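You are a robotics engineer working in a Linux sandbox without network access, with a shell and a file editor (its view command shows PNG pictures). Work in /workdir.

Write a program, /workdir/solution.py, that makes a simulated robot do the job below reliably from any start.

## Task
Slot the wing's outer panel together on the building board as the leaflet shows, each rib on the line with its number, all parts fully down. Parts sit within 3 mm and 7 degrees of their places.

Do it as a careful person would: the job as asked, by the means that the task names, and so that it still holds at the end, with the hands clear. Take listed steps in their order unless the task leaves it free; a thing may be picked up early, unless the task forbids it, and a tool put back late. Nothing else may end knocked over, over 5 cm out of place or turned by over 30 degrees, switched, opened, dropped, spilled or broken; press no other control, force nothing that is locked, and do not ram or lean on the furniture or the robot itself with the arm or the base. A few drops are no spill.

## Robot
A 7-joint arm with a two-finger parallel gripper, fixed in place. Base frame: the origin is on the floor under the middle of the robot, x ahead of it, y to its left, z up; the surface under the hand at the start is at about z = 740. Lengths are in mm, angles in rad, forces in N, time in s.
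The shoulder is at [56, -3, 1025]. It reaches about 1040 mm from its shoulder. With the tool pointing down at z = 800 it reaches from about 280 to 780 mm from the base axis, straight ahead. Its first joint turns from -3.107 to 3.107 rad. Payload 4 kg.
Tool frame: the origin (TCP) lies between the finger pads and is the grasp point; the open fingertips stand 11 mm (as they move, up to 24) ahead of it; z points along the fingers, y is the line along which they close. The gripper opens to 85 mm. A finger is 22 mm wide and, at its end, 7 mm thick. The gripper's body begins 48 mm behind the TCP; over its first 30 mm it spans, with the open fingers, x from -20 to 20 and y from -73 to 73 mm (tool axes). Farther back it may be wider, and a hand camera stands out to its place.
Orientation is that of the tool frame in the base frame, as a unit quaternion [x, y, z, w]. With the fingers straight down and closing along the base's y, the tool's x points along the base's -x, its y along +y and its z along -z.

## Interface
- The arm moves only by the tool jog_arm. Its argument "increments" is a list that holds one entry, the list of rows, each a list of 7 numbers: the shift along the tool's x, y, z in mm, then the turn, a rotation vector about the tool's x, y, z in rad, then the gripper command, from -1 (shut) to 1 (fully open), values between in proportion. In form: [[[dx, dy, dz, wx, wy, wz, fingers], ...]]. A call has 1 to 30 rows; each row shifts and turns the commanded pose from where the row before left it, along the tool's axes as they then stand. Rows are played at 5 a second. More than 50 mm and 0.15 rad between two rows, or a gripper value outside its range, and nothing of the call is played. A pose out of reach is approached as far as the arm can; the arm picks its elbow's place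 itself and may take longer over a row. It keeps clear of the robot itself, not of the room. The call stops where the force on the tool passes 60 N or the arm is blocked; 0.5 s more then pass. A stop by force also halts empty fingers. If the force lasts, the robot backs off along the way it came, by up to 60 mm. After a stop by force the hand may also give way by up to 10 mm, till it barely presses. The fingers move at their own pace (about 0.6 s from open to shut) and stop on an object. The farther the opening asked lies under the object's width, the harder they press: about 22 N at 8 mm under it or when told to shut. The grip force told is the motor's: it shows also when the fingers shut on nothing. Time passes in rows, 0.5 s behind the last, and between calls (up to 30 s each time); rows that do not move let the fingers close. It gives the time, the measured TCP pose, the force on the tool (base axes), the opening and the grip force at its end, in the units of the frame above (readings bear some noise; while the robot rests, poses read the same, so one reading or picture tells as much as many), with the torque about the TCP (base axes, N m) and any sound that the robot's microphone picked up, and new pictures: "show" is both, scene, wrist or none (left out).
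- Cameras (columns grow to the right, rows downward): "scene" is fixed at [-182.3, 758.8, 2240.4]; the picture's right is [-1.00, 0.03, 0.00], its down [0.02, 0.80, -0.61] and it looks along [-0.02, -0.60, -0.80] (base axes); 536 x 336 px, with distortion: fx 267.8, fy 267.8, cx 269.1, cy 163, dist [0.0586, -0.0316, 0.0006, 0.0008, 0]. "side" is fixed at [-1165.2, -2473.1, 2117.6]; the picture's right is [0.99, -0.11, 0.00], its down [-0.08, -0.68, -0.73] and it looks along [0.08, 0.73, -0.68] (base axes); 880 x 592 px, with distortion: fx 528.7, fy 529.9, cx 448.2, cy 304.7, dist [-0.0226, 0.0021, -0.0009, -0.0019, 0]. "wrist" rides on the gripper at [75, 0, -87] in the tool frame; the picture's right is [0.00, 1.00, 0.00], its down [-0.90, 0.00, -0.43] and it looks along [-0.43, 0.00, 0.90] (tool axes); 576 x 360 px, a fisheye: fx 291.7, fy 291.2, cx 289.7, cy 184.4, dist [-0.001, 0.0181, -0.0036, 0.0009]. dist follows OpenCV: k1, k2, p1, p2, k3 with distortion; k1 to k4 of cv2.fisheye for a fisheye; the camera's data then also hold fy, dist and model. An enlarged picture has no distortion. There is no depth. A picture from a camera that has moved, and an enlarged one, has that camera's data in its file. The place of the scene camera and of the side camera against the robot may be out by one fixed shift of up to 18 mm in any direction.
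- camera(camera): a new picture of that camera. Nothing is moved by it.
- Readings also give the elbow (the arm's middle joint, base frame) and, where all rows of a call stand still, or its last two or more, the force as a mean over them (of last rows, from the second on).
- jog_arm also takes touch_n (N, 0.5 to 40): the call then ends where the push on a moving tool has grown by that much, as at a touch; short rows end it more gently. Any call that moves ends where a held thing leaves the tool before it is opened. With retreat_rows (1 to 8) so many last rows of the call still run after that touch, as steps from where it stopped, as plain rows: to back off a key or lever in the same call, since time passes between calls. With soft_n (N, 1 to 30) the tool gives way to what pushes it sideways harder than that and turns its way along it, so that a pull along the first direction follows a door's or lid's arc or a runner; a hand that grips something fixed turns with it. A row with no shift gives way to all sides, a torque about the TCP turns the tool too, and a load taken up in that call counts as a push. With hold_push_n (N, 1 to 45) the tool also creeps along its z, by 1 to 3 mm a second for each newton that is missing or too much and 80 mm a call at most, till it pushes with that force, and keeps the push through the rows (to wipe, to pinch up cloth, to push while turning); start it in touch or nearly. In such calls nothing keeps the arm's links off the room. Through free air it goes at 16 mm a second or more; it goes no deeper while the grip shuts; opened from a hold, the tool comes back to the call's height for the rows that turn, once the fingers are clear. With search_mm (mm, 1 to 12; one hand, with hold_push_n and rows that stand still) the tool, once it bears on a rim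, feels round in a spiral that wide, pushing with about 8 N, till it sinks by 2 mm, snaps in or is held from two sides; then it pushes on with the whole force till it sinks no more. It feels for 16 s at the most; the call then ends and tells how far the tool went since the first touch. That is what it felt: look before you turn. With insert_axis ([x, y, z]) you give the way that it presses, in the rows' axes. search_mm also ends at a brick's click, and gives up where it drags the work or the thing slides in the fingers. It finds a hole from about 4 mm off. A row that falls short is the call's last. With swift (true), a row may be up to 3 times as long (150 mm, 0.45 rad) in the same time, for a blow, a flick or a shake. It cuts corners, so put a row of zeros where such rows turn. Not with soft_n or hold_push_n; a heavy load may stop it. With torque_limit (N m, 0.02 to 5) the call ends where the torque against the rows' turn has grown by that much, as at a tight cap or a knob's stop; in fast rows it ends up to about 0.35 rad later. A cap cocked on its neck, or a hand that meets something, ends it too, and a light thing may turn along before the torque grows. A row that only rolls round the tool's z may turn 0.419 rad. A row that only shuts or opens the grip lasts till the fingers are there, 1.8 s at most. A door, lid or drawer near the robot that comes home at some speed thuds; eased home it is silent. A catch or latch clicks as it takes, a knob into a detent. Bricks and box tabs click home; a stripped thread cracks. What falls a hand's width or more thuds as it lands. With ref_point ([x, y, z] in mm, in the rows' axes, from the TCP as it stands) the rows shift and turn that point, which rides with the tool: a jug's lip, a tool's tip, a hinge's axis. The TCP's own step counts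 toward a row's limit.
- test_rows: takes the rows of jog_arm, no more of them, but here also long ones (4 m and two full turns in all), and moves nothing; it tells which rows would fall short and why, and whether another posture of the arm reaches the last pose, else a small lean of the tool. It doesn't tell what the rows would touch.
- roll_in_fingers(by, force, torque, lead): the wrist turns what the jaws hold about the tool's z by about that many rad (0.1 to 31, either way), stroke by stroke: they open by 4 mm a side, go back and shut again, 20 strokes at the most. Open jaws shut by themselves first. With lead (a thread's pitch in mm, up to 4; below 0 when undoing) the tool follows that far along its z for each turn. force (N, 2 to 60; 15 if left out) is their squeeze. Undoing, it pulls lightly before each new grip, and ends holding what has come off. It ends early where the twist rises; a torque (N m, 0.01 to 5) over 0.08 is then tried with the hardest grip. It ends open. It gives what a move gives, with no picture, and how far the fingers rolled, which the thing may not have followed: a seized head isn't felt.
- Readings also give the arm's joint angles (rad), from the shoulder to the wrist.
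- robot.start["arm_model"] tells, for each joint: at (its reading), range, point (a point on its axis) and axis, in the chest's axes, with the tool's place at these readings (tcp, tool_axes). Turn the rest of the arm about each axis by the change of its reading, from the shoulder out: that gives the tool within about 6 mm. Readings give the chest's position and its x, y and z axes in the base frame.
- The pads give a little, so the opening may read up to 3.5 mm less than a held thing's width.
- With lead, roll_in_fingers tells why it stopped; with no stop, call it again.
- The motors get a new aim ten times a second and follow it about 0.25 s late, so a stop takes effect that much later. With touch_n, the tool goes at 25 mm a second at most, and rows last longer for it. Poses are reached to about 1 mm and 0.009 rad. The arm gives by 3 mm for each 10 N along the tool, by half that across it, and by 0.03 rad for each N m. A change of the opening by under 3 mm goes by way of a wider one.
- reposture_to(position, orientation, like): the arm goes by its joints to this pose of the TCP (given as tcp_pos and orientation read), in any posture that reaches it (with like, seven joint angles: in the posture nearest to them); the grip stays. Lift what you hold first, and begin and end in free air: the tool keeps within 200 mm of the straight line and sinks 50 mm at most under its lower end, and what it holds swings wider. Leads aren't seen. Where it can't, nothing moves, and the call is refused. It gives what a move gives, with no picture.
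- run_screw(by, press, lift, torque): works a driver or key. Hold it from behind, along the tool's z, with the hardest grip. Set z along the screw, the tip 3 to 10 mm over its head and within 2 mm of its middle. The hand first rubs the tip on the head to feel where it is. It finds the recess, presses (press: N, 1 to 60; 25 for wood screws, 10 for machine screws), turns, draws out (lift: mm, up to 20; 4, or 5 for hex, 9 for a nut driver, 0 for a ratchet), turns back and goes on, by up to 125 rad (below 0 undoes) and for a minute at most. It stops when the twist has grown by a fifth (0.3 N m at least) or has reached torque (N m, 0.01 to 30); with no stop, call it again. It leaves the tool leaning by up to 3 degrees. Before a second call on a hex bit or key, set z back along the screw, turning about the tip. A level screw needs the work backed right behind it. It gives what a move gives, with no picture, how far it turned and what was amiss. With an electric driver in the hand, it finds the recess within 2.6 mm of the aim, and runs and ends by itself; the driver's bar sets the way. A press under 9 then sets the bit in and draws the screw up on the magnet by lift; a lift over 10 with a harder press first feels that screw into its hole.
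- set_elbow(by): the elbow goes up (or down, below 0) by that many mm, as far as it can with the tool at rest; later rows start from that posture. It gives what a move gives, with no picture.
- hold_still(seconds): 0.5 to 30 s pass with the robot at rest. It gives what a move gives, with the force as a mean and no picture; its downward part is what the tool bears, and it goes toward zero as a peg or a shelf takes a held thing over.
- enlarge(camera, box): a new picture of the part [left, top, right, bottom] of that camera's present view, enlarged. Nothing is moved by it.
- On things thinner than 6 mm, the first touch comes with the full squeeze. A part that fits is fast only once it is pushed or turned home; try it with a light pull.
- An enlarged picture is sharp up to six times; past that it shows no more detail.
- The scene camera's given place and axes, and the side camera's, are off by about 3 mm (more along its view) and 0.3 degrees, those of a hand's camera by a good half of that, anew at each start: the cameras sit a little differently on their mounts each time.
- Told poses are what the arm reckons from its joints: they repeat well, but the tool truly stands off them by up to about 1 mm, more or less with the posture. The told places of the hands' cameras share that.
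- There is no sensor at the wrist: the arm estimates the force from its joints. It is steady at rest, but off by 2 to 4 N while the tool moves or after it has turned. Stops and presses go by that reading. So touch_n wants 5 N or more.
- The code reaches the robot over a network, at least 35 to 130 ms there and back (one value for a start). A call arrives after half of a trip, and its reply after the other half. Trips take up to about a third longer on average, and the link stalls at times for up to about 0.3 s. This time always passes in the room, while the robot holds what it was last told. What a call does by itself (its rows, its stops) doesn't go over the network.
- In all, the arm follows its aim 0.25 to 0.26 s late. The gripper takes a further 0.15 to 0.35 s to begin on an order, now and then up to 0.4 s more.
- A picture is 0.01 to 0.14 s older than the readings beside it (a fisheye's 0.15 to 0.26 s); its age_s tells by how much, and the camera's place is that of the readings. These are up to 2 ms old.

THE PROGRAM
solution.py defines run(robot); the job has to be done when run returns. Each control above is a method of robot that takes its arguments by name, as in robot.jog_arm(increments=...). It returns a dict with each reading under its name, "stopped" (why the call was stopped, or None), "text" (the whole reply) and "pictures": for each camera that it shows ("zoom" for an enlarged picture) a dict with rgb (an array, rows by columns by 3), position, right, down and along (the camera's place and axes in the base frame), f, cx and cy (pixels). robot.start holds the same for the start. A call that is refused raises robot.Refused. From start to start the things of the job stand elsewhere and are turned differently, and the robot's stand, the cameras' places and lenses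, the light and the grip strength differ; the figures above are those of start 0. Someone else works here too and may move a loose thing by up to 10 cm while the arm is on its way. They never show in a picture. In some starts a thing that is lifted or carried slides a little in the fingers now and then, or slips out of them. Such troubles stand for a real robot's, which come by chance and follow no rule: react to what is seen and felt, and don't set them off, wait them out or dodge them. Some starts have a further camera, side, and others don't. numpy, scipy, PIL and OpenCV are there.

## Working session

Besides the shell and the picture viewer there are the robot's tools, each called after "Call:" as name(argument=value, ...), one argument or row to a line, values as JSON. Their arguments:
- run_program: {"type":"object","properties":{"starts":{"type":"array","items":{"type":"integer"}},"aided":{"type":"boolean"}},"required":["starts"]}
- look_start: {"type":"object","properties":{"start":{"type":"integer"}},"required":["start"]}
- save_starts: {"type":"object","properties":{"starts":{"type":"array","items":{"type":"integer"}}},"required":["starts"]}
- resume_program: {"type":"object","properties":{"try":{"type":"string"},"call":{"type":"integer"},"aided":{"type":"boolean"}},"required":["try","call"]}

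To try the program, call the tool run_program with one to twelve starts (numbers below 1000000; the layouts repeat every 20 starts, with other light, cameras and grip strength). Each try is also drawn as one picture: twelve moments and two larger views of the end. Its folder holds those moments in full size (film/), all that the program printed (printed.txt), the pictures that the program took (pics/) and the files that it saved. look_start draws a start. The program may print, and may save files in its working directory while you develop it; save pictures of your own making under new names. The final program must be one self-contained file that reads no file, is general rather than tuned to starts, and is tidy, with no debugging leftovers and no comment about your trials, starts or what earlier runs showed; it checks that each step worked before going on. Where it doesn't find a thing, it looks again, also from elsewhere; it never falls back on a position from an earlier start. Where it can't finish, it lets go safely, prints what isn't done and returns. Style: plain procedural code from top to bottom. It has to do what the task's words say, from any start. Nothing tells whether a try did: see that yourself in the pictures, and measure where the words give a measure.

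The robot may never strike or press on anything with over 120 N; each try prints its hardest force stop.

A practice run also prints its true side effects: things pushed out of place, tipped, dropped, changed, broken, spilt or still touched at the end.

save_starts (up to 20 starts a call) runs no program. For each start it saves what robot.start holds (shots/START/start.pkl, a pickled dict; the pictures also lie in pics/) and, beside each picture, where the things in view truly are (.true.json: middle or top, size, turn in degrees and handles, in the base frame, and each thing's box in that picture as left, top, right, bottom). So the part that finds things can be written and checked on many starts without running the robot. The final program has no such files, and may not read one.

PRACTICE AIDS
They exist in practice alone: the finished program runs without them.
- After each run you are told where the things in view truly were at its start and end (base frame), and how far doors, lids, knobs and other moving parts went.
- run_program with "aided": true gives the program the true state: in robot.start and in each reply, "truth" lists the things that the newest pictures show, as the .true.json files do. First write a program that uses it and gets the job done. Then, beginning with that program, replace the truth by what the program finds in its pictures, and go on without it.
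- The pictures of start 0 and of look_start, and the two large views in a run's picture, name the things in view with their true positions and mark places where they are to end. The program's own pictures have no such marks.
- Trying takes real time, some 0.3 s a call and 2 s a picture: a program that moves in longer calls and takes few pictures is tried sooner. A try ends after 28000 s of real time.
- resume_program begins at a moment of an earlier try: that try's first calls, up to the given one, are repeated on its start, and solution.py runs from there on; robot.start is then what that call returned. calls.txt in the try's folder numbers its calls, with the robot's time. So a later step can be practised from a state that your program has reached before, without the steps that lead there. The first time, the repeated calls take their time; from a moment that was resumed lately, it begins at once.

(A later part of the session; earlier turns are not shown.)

View /workdir/pics/a.png

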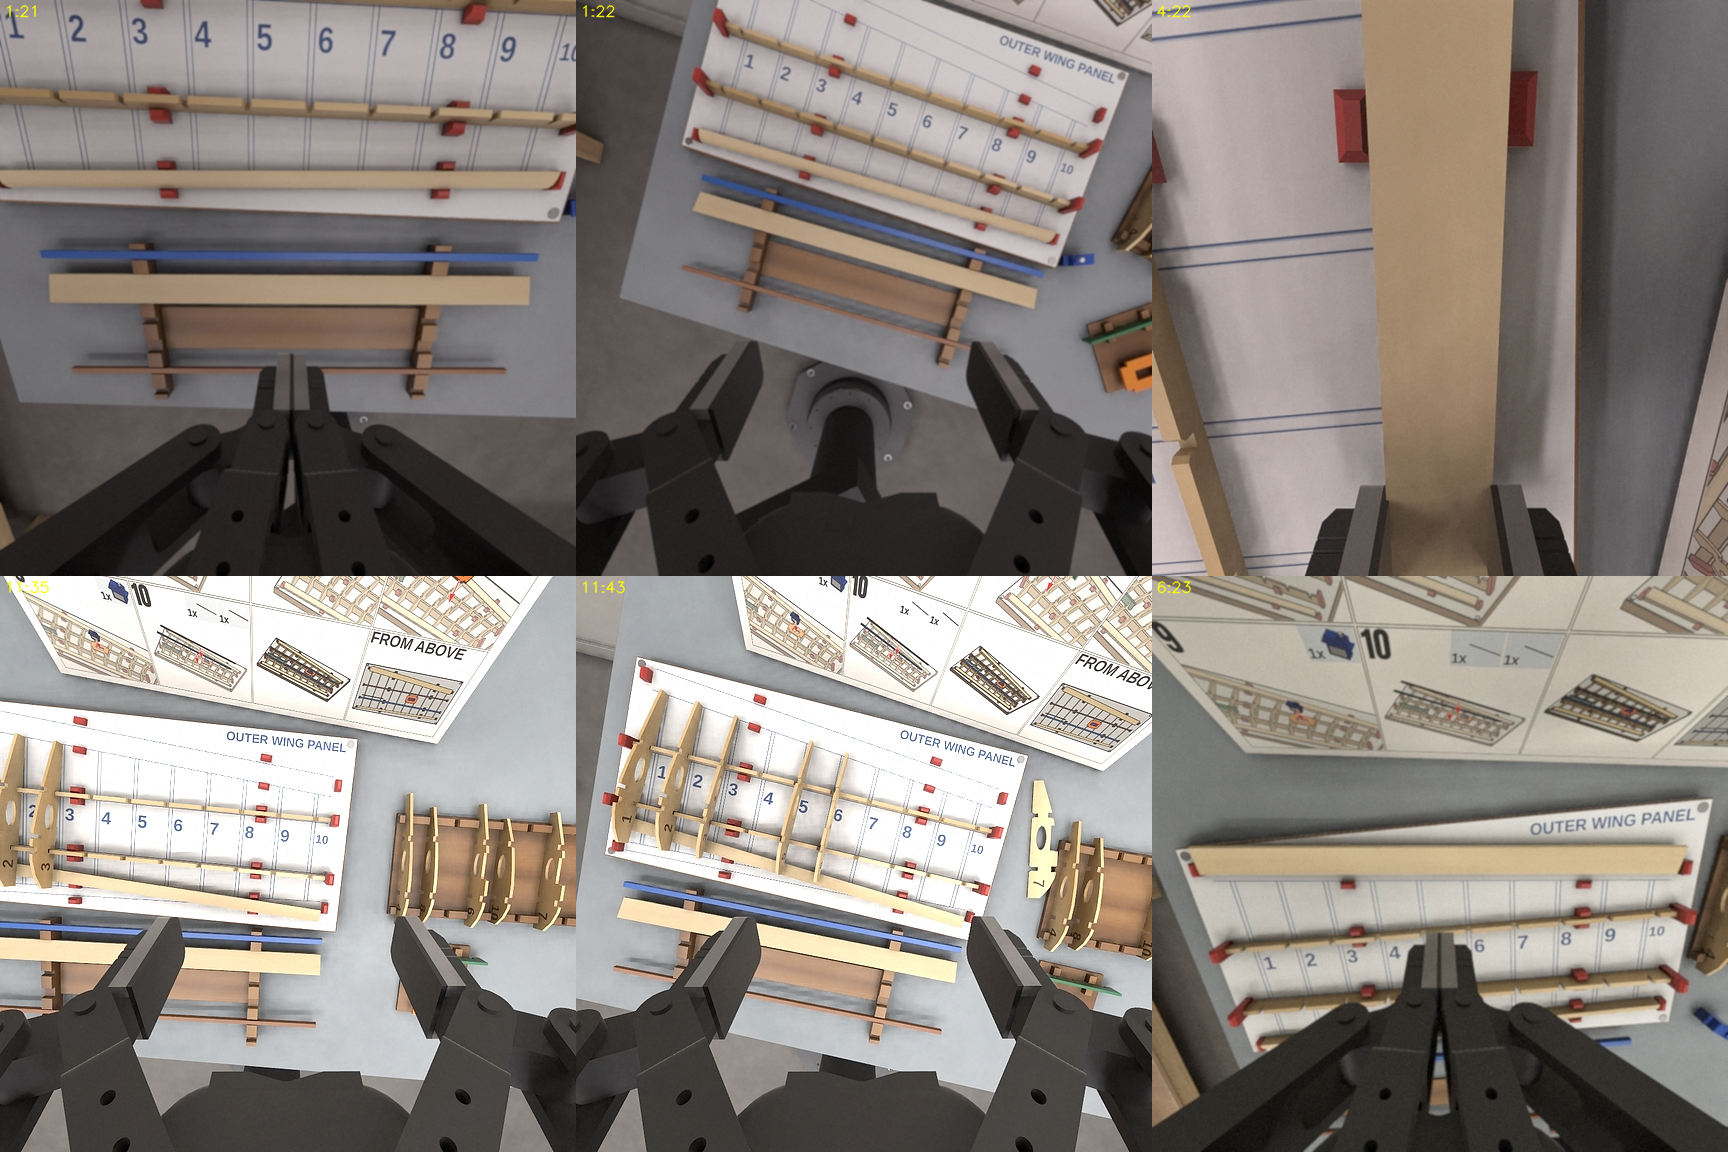

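```bash
cd /workdir && cat build.sh && wc -l src/* && cat src/a_geom.py src/b_kit.py
```

```text
#!/bin/bash
cd /workdir; cat src/[a-y]_*.py > core.py; cat src/[a-z]_*.py > solution.py
cat >> core.py <<'F'
def tw(T): return twist(T)*[1,1,1,1e3,1e3,1e3]
def note(*a): print(*[round(float(x),2) if isinstance(x,(float,np.floating)) else x for x in a])
F
python3 -c "import core"
  155 src/a_geom.py
  105 src/b_kit.py
  123 src/c_see.py
  105 src/d_search.py
  144 src/e_arm.py
  100 src/f_find.py
  136 src/g_job.py
   38 src/z_dev.py
  906 total
"""Dry fit of the wing's outer panel on its building board.

Every part has a small solid model. Poses come from fitting the models' edges to pictures
of the hand camera; seating is felt from the arm's height and then checked by sight.
Lengths are in mm and poses are 4 x 4 matrices. In the board's frame, which the parts share,
x runs from the root to the tip, y from the main spar to the trailing edge, and z up.
"""
import itertools
import time

import cv2
import numpy as np
from numpy.linalg import inv, norm
from scipy.optimize import least_squares, linear_sum_assignment
from scipy.spatial.transform import Rotation


# ---------------------------------------------------------------- poses

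def frame(shift=(0, 0, 0), turn=(0, 0, 0)):
    pose = np.eye(4)
    pose[:3, :3] = Rotation.from_rotvec(turn).as_matrix()
    pose[:3, 3] = shift
    return pose


def twist(pose):
    """The shift and the rotation vector of a pose, as six numbers."""
    return np.r_[pose[:3, 3], Rotation.from_matrix(pose[:3, :3]).as_rotvec()]


def moved(pose, points):
    return np.asarray(points) @ pose[:3, :3].T + pose[:3, 3]


def raised(pose, height):
    return frame((0, 0, height)) @ pose


def turn_about(point, turn):
    return frame(point, turn) @ frame(-np.asarray(point, float))


def unit(vectors):
    return vectors / np.maximum(norm(vectors, axis=-1, keepdims=True), 1e-9)


def wrapped(angle):
    return (angle + np.pi) % (2 * np.pi) - np.pi


def heading(vector):
    return np.arctan2(vector[1], vector[0])


# ---------------------------------------------------------------- solid models

CELL = 0.2  # grid on which a plate's outline is drawn


def within(solid, flat):
    """Which points of a plate's plane lie inside its outline."""
    cells = np.rint((flat - solid["corner"]) / CELL).astype(int)
    rows, columns = solid["mask"].shape
    return solid["mask"][cells[..., 1].clip(0, rows - 1), cells[..., 0].clip(0, columns - 1)] > 0


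def spread(start, end, spacing, least=2):
    count = max(least, int(norm(end - start) / spacing))
    return start + (end - start) * ((np.arange(count) + 1) / (count + 1))[:, None]


def plate(outline, axis, low, high, hole=None, pose=np.eye(4), spacing=4):
    """An outline in two axes, drawn out along the third from low to high.

    Its edge samples hold a point, a direction and the normals of the two faces that meet
    there; its skin samples hold a point and a normal.
    """
    loops = [np.array(loop, float) for loop in (outline, hole) if loop is not None]
    corner = loops[0].min(0) - 1
    mask = np.zeros(np.rint((loops[0].max(0) + 1 - corner) / CELL).astype(int)[::-1], np.uint8)
    cv2.fillPoly(mask, [np.rint((loop - corner) / CELL).astype(np.int32) for loop in loops], 1)
    axes = pose @ np.eye(4)[:, [a for a in range(3) if a != axis] + [axis, 3]]
    solid = {"mask": mask, "corner": corner, "axes": axes,
             "box": np.array([[*loops[0].min(0), low], [*loops[0].max(0), high]])}
    out = np.array([0, 0, 1.0])
    edges, skin = [], []
    for loop, sense in zip(loops, (1, -1)):
        ring = np.c_[loop, np.zeros(len(loop))]
        ways = unit(np.roll(ring, -1, 0) - ring)
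        normals = np.cross(ways, out) * sense * np.sign(cv2.contourArea(loop.astype(np.float32), True))
        for i, (start, end) in enumerate(zip(ring, np.roll(ring, -1, 0))):
            for point in spread(start, end, spacing, 1 + (norm(end - start) > 2.5)):
                edges.append((point + low * out, ways[i], normals[i], -out))
                edges.append((point + high * out, ways[i], normals[i], out))
                skin += [(p, normals[i]) for p in spread(point + low * out, point + high * out, spacing, 1)]
            edges += [(p, out, normals[i - 1], normals[i])
                      for p in spread(start + low * out, start + high * out, spacing)]
    grid = np.array(list(itertools.product(*(spread(*solid["box"][:, [a]], spacing)[:, 0] for a in (0, 1)))))
    inner = np.all([within(solid, grid + step) for step in ((1, 0), (-1, 0), (0, 1), (0, -1))], 0)
    for flat in grid[inner]:
        skin += [(np.r_[flat, low], -out), (np.r_[flat, high], out)]
    solid["edges"] = carried_samples(axes, np.array(edges))
    solid["skin"] = carried_samples(axes, np.array(skin))
    solid["corners"] = moved(axes, [[*flat, level] for flat in loops[0] for level in (low, high)])
    return solid


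def carried_samples(pose, samples):
    result = samples @ pose[:3, :3].T
    result[:, 0] += pose[:3, 3]
    return result


def body(*solids):
    model = {key: np.concatenate([solid[key] for solid in solids]) for key in ("edges", "skin", "corners")}
    model["solids"] = solids
    model["middle"] = (model["corners"].min(0) + model["corners"].max(0)) / 2
    model["size"] = np.ptp(model["corners"], axis=0)
    return model


def group(members):
    """One model made of several (model, pose) members."""
    return body(*({**solid, "axes": pose @ solid["axes"], "corners": moved(pose, solid["corners"]),
                   "edges": carried_samples(pose, solid["edges"]), "skin": carried_samples(pose, solid["skin"])}
                  for model, pose in members for solid in model["solids"]))


def oblong(left, right, low, high):
    return [(left, low), (right, low), (right, high), (left, high)]


def slot(middle, width, mouth, floor, lead=1.5):
    """The corners of a slot with a bevelled mouth, from left to right."""
    throat = mouth + np.sign(floor - mouth) * 1.3 * lead
    side = [(width / 2 + lead, mouth), (width / 2, throat), (width / 2, floor)]
    return [(middle - u, v) for u, v in side] + [(middle + u, v) for u, v in side[::-1]]


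def hidden(points, eye, obstacles):
    """Which points are screened from the eye by any of the (model, pose) obstacles."""
    result = np.zeros(len(points), bool)
    for model, pose in obstacles:
        for solid in model["solids"]:
            back = inv(pose @ solid["axes"])
            starts = moved(back, points)
            ways = moved(back, eye) - starts + 1e-9
            crossings = (solid["box"][:, None] - starts) / ways
            first, last = crossings.min(0).max(1).clip(0, 1), crossings.max(0).min(1).clip(0, 1)
            hit = np.flatnonzero((first < last) & ~result)
            steps = first[hit, None] + (last - first)[hit, None] * np.linspace(0, 1, 16) ** 1.5
            result[hit] = within(solid, starts[hit, None, :2] + steps[..., None] * ways[hit, None, :2]).any(1)
    return result


# ---------------------------------------------------------------- the kit

TABLE = 740.0
RIB_LINES = -180 + 40.0 * np.arange(10)
REAR = 62.0
LEADING = frame((0, -42.12, 0), (0, 0, 0.0347))
TRAILING = frame((0, 118.53, 0), (0, 0, -0.0898))
# A paint is a hue and its spread in degrees, and the saturation at which it fully counts.
WOOD, BROWN, RED = (37, 10, 0.22), (19, 10, 0.28), (2, 11, 0.5)
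GREEN, ORANGE, BLUE = (130, 25, 0.17), (23, 11, 0.6), (226, 16, 0.34)


def spar(height):
    slots = [corner for x in RIB_LINES for corner in slot(x, 3.8, height, height / 2)]
    return body(plate([(-196, 0), (-196, height), *slots, (196, height), (196, 0)], 1, -2, 2))


def strip(section, length):
    return body(plate(section, 0, -length / 2, length / 2))


def rib(number):
    nose, tail = -44.09 + 1.39 * number, 126.2 - 3.6 * number
    top = [(nose, 13), (0.68 * nose, 22), (0.32 * nose, 27.3), (-3.9, 28.4), (-3.4, 27.7), (-3.4, 23),
           (3.4, 23), (3.4, 27.7), (4.4, 29), *(slot(14, 3.8, 29, 19, 1) if number <= 3 else []), (20, 29)]
    top += [(21.6, 27.5), (21.6, 20.5), (50.4, 20.5), (50.4, 24)] if number in (6, 7) else [(40, 26)]
    top += [(58.2, 22.4), (59.1, 21.2), (59.1, 16.5), (64.9, 16.5), (64.9, 20.9), (tail, 9.5)]
    bottom = [(nose, 0), *slot(0, 4.8, 0, 9), *slot(REAR, 4.8, 0, 6), (tail, 0)]
    hole = [(36 + 13.6 * np.cos(a), 11 + 5.5 * np.sin(a)) for a in np.arange(12) * np.pi / 6]
    return body(plate(top + bottom[::-1], 1, -1.5, 1.5, hole))


def brace():
    slots = [corner for x in (-40, 0, 40) for corner in slot(x, 3.8, 0, 6)]
    return body(plate([(-52, 16), (-52, 0), *slots, (52, 0), (52, 16)], 1, -1.5, 1.5))


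def tray():
    half = np.array([(18.1, -19), (18.1, -14), (26, -14), (26, 14), (18.1, 14), (18.1, 19)])
    return body(plate([*half, *-half], 2, 0, 3, oblong(-11.8, 11.8, -6.3, 6.3)))


def servo():
    ring = np.array([(np.cos(a), np.sin(a)) for a in np.arange(12) * np.pi / 6])
    return body(plate(oblong(-11.5, 11.5, -6, 6), 2, 1, 26), plate(oblong(-16, 16, -6, 6), 2, 16, 18),
                plate(5.6 * ring + (5.5, 0), 2, 26, 28.5), plate(2.35 * ring + (5.5, 0), 2, 28.5, 31))


def building_board():
    """The board's red blocks, and its printed lines as ink samples."""
    blocks = []
    for line, apart, height, end, stop in ((frame(), 5.78, 8, 200.1, 28), (frame((0, REAR, 0)), 5.78, 5, 200.1, 21),
                                           (LEADING, 8.91, 4, 200.7, 7), (TRAILING, 14.9, 3, 201.4, 7)):
        places = [((x / line[0, 0], side * apart, 0), 0, height) for x in (-80, 120) for side in (-1, 1)]
        places += [((side * end, 0, 0), np.pi / 2, stop) for side in (-1, 1)]
        for place, yaw, tall in places:
            pose = line @ frame(place, (0, 0, yaw))
            blocks += [plate(oblong(-6, 6, -3.5, 3.5), 2, 0, tall, pose=pose),
                       plate(oblong(-4, 4, -1.5, 1.5), 2, tall + 3.8, tall + 4, pose=pose)]
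    lines = [((0.993 * x + side, -28, 0), (0.993 * x + side, 88, 0)) for x in RIB_LINES for side in (-1.87, 1.87)]
    lines += [((-192, y, 0), (192, y, 0)) for y in (-1.43, 2.52, 59.72, 63.91)]
    ink = [(point, unit(end - start), (0, 0, 1), (0, 0, 0)) for start, end in np.array(lines)
           for point in spread(start, end, 4)]
    return {**body(*blocks), "ink": np.array(ink)}


def hand_shape(gap):
    """The gripper in the tool's frame, a little oversize, as far as it blocks the camera's view."""
    inner, tip = gap / 2 - 0.3, finger_reach(gap) + 0.5
    finger = np.array([(inner, tip), (inner + 8, tip), (inner + 16, tip - 10), (inner + 16, tip - 40), (inner, tip - 40)])
    links = np.array([(inner + 1, tip - 42), (inner + 24, tip - 38), (70, -62), (70, -90), (4, -90), (4, -60)])
    return body(*(plate(outline * (side, 1), 0, -half, half, spacing=200)
                  for outline, half in ((finger, 12.5), (links, 20)) for side in (-1, 1)),
                plate(oblong(-45, 45, -90, -50), 0, -22, 22, spacing=200))


def finger_reach(gap):
    """How far the fingertips stand ahead of the TCP at this opening."""
    return np.interp(gap, (0, 13, 28, 43, 64, 85), (24.3, 24.7, 24.1, 22.5, 18.3, 11.3))


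def kit():
    """The parts in the leaflet's order.

    A part's x runs along it and the fingers close along its y. home is its pose on the board;
    grip is its thickness, and the x and z on it that the fingertips go to.
    """
    def part(name, model, paint, home, grip, **more):
        return {"name": name, "model": model, "paint": paint, "home": home, "grip": grip, **more}

    nose = [(-4, 0), (5, 0), (5, 13), (0.7, 12), (-3, 9), (-5, 5)]
    wedge = [(-11, 0), (11, 0), (11, 3.3), (-11, 9.5)]
    parts = [part("main spar", spar(18), WOOD, frame(), (4, 0, 3), bay=0),
             part("rear spar", spar(12), WOOD, frame((0, REAR, 0)), (4, 0, 2.5), bay=69),
             part("leading edge", strip(nose, 391), WOOD, LEADING, (10, 0, 1.5), bay=45),
             part("trailing edge", strip(wedge, 391), WOOD, TRAILING, (22, 0, 0), bay=97)]
    parts += [part(f"rib {k + 1}", rib(k + 1), WOOD, frame((x, 0, 0), (0, 0, np.pi / 2)), (3, 25, 8))
              for k, x in enumerate(RIB_LINES)]
    parts += [part("brace", brace(), GREEN, frame((-140, 14, 13)), (3, -20, 7)),
              part("servo tray", tray(), ORANGE, frame((40, 36, 20.5)), (38, 0, -4)),
              part("servo", servo(), BLUE, frame((40, 36, 7.5)), (12, 0, 17.5)),
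              part("top spar", strip(oblong(-3, 3, 0, 6), 392), BLUE, frame((0, 0, 23)), (6, 0, -2), bay=124),
              part("thin spar cap", strip(oblong(-2.5, 2.5, 0, 4.5), 392), BROWN, frame((0, REAR, 16.5)), (5, 0, -2), bay=22)]
    return {entry["name"]: entry for entry in parts}
```

```bash
cd /workdir && cat src/c_see.py src/d_search.py
```

```text
# ---------------------------------------------------------------- seeing

MOUNT = frame((75, 0, -87.1), (0, -0.4445, 0)) @ frame(turn=(0, 0, np.pi / 2))  # the hand camera on the tool


def camera_pose(picture):
    axes = np.column_stack([picture[key] for key in ("right", "down", "along")])
    return frame(picture["position"], Rotation.from_matrix(axes).as_rotvec())


def white_of(pictures):
    """The camera's colour cast, from the brighter and paler part of its pictures."""
    pixels = np.concatenate([picture["rgb"][::4, ::4].reshape(-1, 3) for picture in pictures]) + 1.0
    pixels = pixels[(pixels.max(1) < 252) & (pixels.min(1) > 0.7 * pixels.max(1))]
    pixels = pixels[pixels.sum(1) >= np.percentile(pixels.sum(1), 60)]
    return np.median(pixels / pixels.mean(1, keepdims=True), axis=0)


def make_view(picture, eye, white, screens):
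    """A picture with its camera, its maps of edges, ink lines and colours, and what blocks it."""
    rgb = cv2.GaussianBlur((picture["rgb"] / white).astype(np.float32), (0, 0), 0.8)
    level = cv2.GaussianBlur(rgb.mean(2), (0, 0), 8) + 30
    dx, dy = (cv2.Sobel(rgb, -1, *order, scale=1 / 8) / level[..., None] for order in ((1, 0), (0, 1)))
    xx, xy, yy = (dx * dx).mean(2), (dx * dy).mean(2), (dy * dy).mean(2)
    faint = max(0.008 ** 2, 5 * np.median(xx + yy))
    red = cv2.GaussianBlur(rgb[..., 0], (0, 0), max(0.7, picture["f"] / 600))
    ink = np.dstack([cv2.Sobel(red, -1, *order) / level for order in ((2, 0), (1, 1), (0, 2))])
    return {"eye": eye, "f": picture["f"], "centre": np.array([picture["cx"], picture["cy"]]),
            "size": np.array(rgb.shape[1::-1]), "screens": screens,
            "edges": np.dstack([xx, xy, yy]) / faint,
            "ink": ink / max(0.015, 5 * np.median(abs(ink))),
            "grain": np.dstack([xx - yy, 2 * xy]) / (xx + yy + 4 * faint)[..., None],
            "hsv": cv2.cvtColor(rgb + 8, cv2.COLOR_RGB2HSV)}


def likeness(view, paint):
    hue, spread_of_hue, saturation = paint
    off = ((view["hsv"][..., 0] - hue + 180) % 360 - 180) / spread_of_hue
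    return np.exp(-0.5 * off ** 2) * (2 * view["hsv"][..., 1] / saturation - 1).clip(0, 1)


def to_pixels(view, points):
    """Pixels of points that are given in the camera's frame."""
    return view["centre"] + view["f"] * points[..., :2] / np.maximum(points[..., 2:], 1)


def values_at(image, pixels, method=cv2.INTER_LINEAR):
    return cv2.remap(image, pixels.astype(np.float32), None, method)


def in_sight(samples, pose, view, obstacles):
    """Those edge or ink samples of a model that should show in the view."""
    placed = carried_samples(pose, samples)
    eye = view["eye"][:3, 3]
    facing = np.einsum("ijk,ik->ij", placed[:, 2:], unit(eye - placed[:, 0]))
    sharp = (samples[:, 2] * samples[:, 3]).sum(1) < 0.7
    pixels = to_pixels(view, moved(inv(view["eye"]), placed[:, 0]))
    shown = (facing.max(1) > 0.05) & (sharp | (facing.min(1) < 0)) & ((pixels > 4) & (pixels < view["size"] - 5)).all(1)
    clear = placed[shown, 0] + 0.4 * unit(placed[shown, 2] + placed[shown, 3])
    return samples[shown][~hidden(clear, eye, [*obstacles, *view["screens"]])]


def lines_near(samples, pose, view, kind, freedom, pivot):
    """The clearest lines of the picture that run alongside each sample, as far off as the freedom allows.

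    Gives rows that tell how a twist about the pivot shifts each sample, the lines' offsets,
    both in multiples of the measuring noise, and how clear each line is, from 0 to 1.
    """
    to_camera = inv(view["eye"]) @ pose
    points = samples[:, 0]
    rays = points - inv(to_camera)[:3, 3]
    across = unit(np.cross(rays, samples[:, 1]))
    rows = np.c_[across, np.cross(points - pivot, across)]
    noise = np.hypot(0.12, 0.4 * norm(rays, axis=1, keepdims=True) / view["f"])
    steps = (2.5 * norm(rows * freedom, axis=1, keepdims=True).clip(0, 4) + 4 * noise) * np.linspace(-1, 1, 121)
    pixels = to_pixels(view, moved(to_camera, points[:, None] + steps[..., None] * across[:, None]))
    tensors = values_at(view[kind], pixels, cv2.INTER_CUBIC)
    nx, ny = unit(across @ to_camera[:2, :3].T).T
    strength = np.einsum("ijk,ik->ij", tensors, np.c_[nx * nx, 2 * nx * ny, ny * ny])
    peaks = (strength == cv2.dilate(strength, np.ones((1, 7)))) & (strength > 0.7 * (tensors[..., 0] + tensors[..., 2]))
    peaks[:, [0, -1]] = False
    clarity = peaks * (1 - 1 / np.sqrt(strength.clip(1)))
    best = np.argsort(-clarity, axis=1)[:, :6]
    return rows / noise, np.take_along_axis(steps / noise, best, 1), np.take_along_axis(clarity, best, 1)


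def best_twist(rows, offsets, clarity, trials, freedom, so_far):
    """Draws each trial twist to the lines nearest to it. Gives the best, and the share of samples on a line."""
    prior = np.diag((1 + len(rows) / 100) / np.square(freedom))
    telling = ((rows @ inv(rows.T @ rows + prior)) * rows).sum(1)
    telling = (telling / telling.mean()).clip(0.5, 4)
    for scale in (4, 3, 2, 2, 1.5, 1.2, 1.2):
        misses = offsets - (trials @ rows.T)[..., None]
        pulls = clarity / (1 + (misses / scale) ** 2)
        miss, pull = np.take_along_axis(misses, pulls.argmax(2)[..., None], 2)[..., 0], pulls.max(2)
        weighted = rows.T * (telling * pull / (1 + (miss / scale) ** 2))[:, None]
        drive = weighted @ miss[..., None] - ((so_far + trials) @ prior)[..., None]
        trials = trials + np.linalg.solve(weighted @ rows + prior, drive)[..., 0]
    best = np.argmax(pull @ telling - 0.7 * (so_far + trials) ** 2 @ prior.diagonal())
    return trials[best], float(np.average((abs(miss[best]) < 2) & (pull[best] > 0), weights=telling))


def fit(model, pose, view, obstacles, freedom, pivot=None):
    """Refines a pose on the edges in a view. Gives it with the share of the edges that agree.

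    freedom is the pose's uncertainty along and about the model's axes through the pivot.
    """
    pivot = model["middle"] if pivot is None else pivot
    start, change = pose, np.zeros(6)
    for count, width in ((150, 1.0), (20, 0.2), (1, 0.0)):
        shown = [(in_sight(model[kind], pose, view, [(model, pose), *obstacles]), kind)
                 for kind in ("edges", "ink") if kind in model]
        found = [lines_near(samples, pose, view, kind, width * np.array(freedom), pivot)
                 for samples, kind in shown if len(samples) > 5]
        if not found:
            return start, 0.0
        trials = np.random.default_rng(0).normal(size=(count, 6)) * freedom * np.linspace(0, 1.5 * width, count)[:, None]
        step, agreement = best_twist(*map(np.concatenate, zip(*found)), trials, freedom, change)
        change += step
        pose = start @ frame(change[:3]) @ turn_about(pivot, change[3:])
    return pose, agreement


def thinned(samples, count):
    return samples[np.random.default_rng(0).permutation(len(samples))[:count]]


def top_marks(model, pose, count):
    """What a model shows from above: points on it, points just off it, and edges with their weights."""
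    skin, edges = (carried_samples(pose, model[key]) for key in ("skin", "edges"))
    above, itself = pose[:3, 3] + (0, 0, 1e4), [(model, pose)]
    skin = thinned(skin[skin[:, 1, 2] > 0.5], 3 * count)
    on = skin[~hidden(skin[:, 0] + 0.5 * skin[:, 1], above, itself), 0][:count]
    edges = edges[(edges[:, 2:, 2].max(1) > 0.5) & (edges[:, 2:, 2].min(1) < 0.5)]
    edges = edges[~hidden(edges[:, 0] + 0.5 * (edges[:, 2] + edges[:, 3]), above, itself)]
    lengthwise = abs(edges[:, 1] @ pose[:3, 0]) > 0.5
    kinds = [thinned(edges[lengthwise], count), thinned(edges[~lengthwise], count // 2)]
    weights = np.concatenate([np.full(len(kind), share / len(kind)) for kind, share in zip(kinds, (0.6, 0.4))])
    edges = np.concatenate(kinds)
    off = edges[:, 0] + 3 * unit((edges[:, 2] + edges[:, 3]) * (1, 1, 0))
    return on, thinned(off[~hidden(off - (0, 0, 30), above, itself)], count // 2), edges, weights


def clue_map(view, paint, others):
    """Channels: how much of the paint shows, the grain of the edges (two), and what isn't taken by others."""
    free = np.ones(view["size"][::-1], np.float32)
    for model, pose in [*view["screens"], *others]:
        for solid in model["solids"]:
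            corners = to_pixels(view, moved(inv(view["eye"]) @ pose, solid["corners"]))
            hull = cv2.convexHull(corners.clip(-2e4, 2e4).round().astype(np.int32))
            cv2.polylines(cv2.fillConvexPoly(free, hull, 0), [hull], True, 0, 3)
    return np.dstack([likeness(view, paint), view["grain"], free]) * free[..., None]


def ratings(marks, places, views, maps):
    """How well the marks suit the views when they are shifted and turned by each (x, y, yaw)."""
    on, off, edges, weights = marks
    points = np.concatenate([on, off, edges[:, 0], edges[:, 0] + edges[:, 1]]).astype(np.float32)
    cuts = np.cumsum([len(on), len(off), len(edges)])
    result = []
    for batch in np.array_split(places.astype(np.float32), len(places) // 4000 + 1):
        flat = (points[:, 0] + 1j * points[:, 1]) * np.exp(1j * batch[:, 2:]) + batch[:, :1] + 1j * batch[:, 1:2]
        world = np.dstack([flat.real, flat.imag, np.broadcast_to(points[:, 2], flat.shape)])
        paint, grain, seen = 0, 0, 0
        for view, clues in zip(views, maps):
            pixels = to_pixels(view, moved(inv(view["eye"]).astype(np.float32), world))
            found = values_at(clues, pixels[:, :cuts[2]])
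            ax, ay = np.moveaxis(pixels[:, cuts[2]:] - pixels[:, cuts[1]:cuts[2]], -1, 0)
            across = (ay * ay - ax * ax) * found[:, cuts[1]:, 1] - 2 * ax * ay * found[:, cuts[1]:, 2]
            paint, grain, seen = paint + found[..., 0], grain + across / (ax * ax + ay * ay + 1e-9), seen + found[..., 3]
        paint, grain, seen = paint / seen.clip(1), grain / seen[:, cuts[1]:].clip(1), seen.clip(0, 1)
        colour = paint[:, :cuts[0]].mean(1) - 0.4 * paint[:, cuts[0]:cuts[1]].mean(1)
        shown = seen.mean(1).clip(0.75)
        result.append(colour.clip(0) / shown * (0.3 + grain @ weights / shown))
    return np.concatenate(result)


def leaders(places, scores, apart, lever, count):
    """The best places that are not too like one another."""
    order = np.argsort(-scores)
    cells = np.rint(places[order] * (1, 1, lever) / apart)
    return order[np.sort(np.unique(cells, axis=0, return_index=True)[1])[:count]]


def search(thing, pose, views, others=(), shift=None, turn=np.pi):
    """Slides and turns a thing, level, to where the views show it best. Gives the pose and its rating.

    With a shift it stays that near to the pose; without, it is tried wherever its paint shows.
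    """
    model, random = thing["model"], np.random.default_rng(0)
    middle = moved(pose, model["middle"])
    centred = frame(-middle * (1, 1, 0)) @ pose
    lever = norm(model["size"]) / 3
    marks = top_marks(model, centred, 24)
    clues = [clue_map(view, thing["paint"], others) for view in views]
    if shift is None:
        spots = np.concatenate([painted_spots(view, clue, marks[0][:, 2].mean()) for view, clue in zip(views, clues)])
        spots = spots[abs(spots) < 950]
        if len(spots) == 0:
            return pose, 0.0
        yaws = random.uniform(-turn, turn, 40000)
        flat = random.choice(spots, len(yaws)) - random.choice(marks[0] @ (1, 1j, 0), len(yaws)) * np.exp(1j * yaws)
        places, steps = np.c_[flat.real, flat.imag, yaws], (3, 3, 2, 2, 1, 1, 0.5, 0.3)
    else:
        places = (*middle[:2], 0) + random.uniform(-1, 1, (3000, 3)) * (shift, shift, turn)
        steps = [step for step in (3, 2, 1, 0.5, 0.3, 0.2) if step < max(0.6, shift / 5)]
    for step in steps:
        maps = [cv2.GaussianBlur(clue, (0, 0), 0.1 + 0.5 * step * view["f"] / (view["eye"][2, 3] - middle[2]))
                for view, clue in zip(views, clues)]
        scores = ratings(marks, places, views, maps)
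        best = leaders(places, scores, 4 * step, lever, 40 if step > 0.5 else 12)
        (x, y, yaw), score = places[best[0]], scores[best[0]]
        jumps = random.standard_t(1.5, (40, len(best), 3)).clip(-15, 15) * (step, step, step / lever) / 2
        ways = np.exp(1j * (yaw + heading(pose[:3, 0]))) * np.array([1, 1j])
        slides = np.outer(np.arange(-(shift or 90), shift or 90, step), ways).ravel()
        places = np.concatenate([places[best], *(places[best] + jumps),
                                 (x, y, yaw) + np.c_[slides.real, slides.imag, np.zeros(len(slides))]])
        marks = top_marks(model, centred, 80) if len(marks[0]) <= 24 else marks
    return frame((x, y, 0), (0, 0, yaw)) @ centred, float(score)


def painted_spots(view, clues, height):
    """Where a paint shows, taken to be at this height, as complex numbers x + iy."""
    rows, columns = np.nonzero(clues[..., 0] > 0.5)
    rays = np.c_[(np.c_[columns, rows] - view["centre"]) / view["f"], np.ones(len(rows))] @ view["eye"][:3, :3].T
    return (view["eye"][:3, 3] + rays * (height - view["eye"][2, 3]) / rays[:, 2:]) @ (1, 1j, 0)
```

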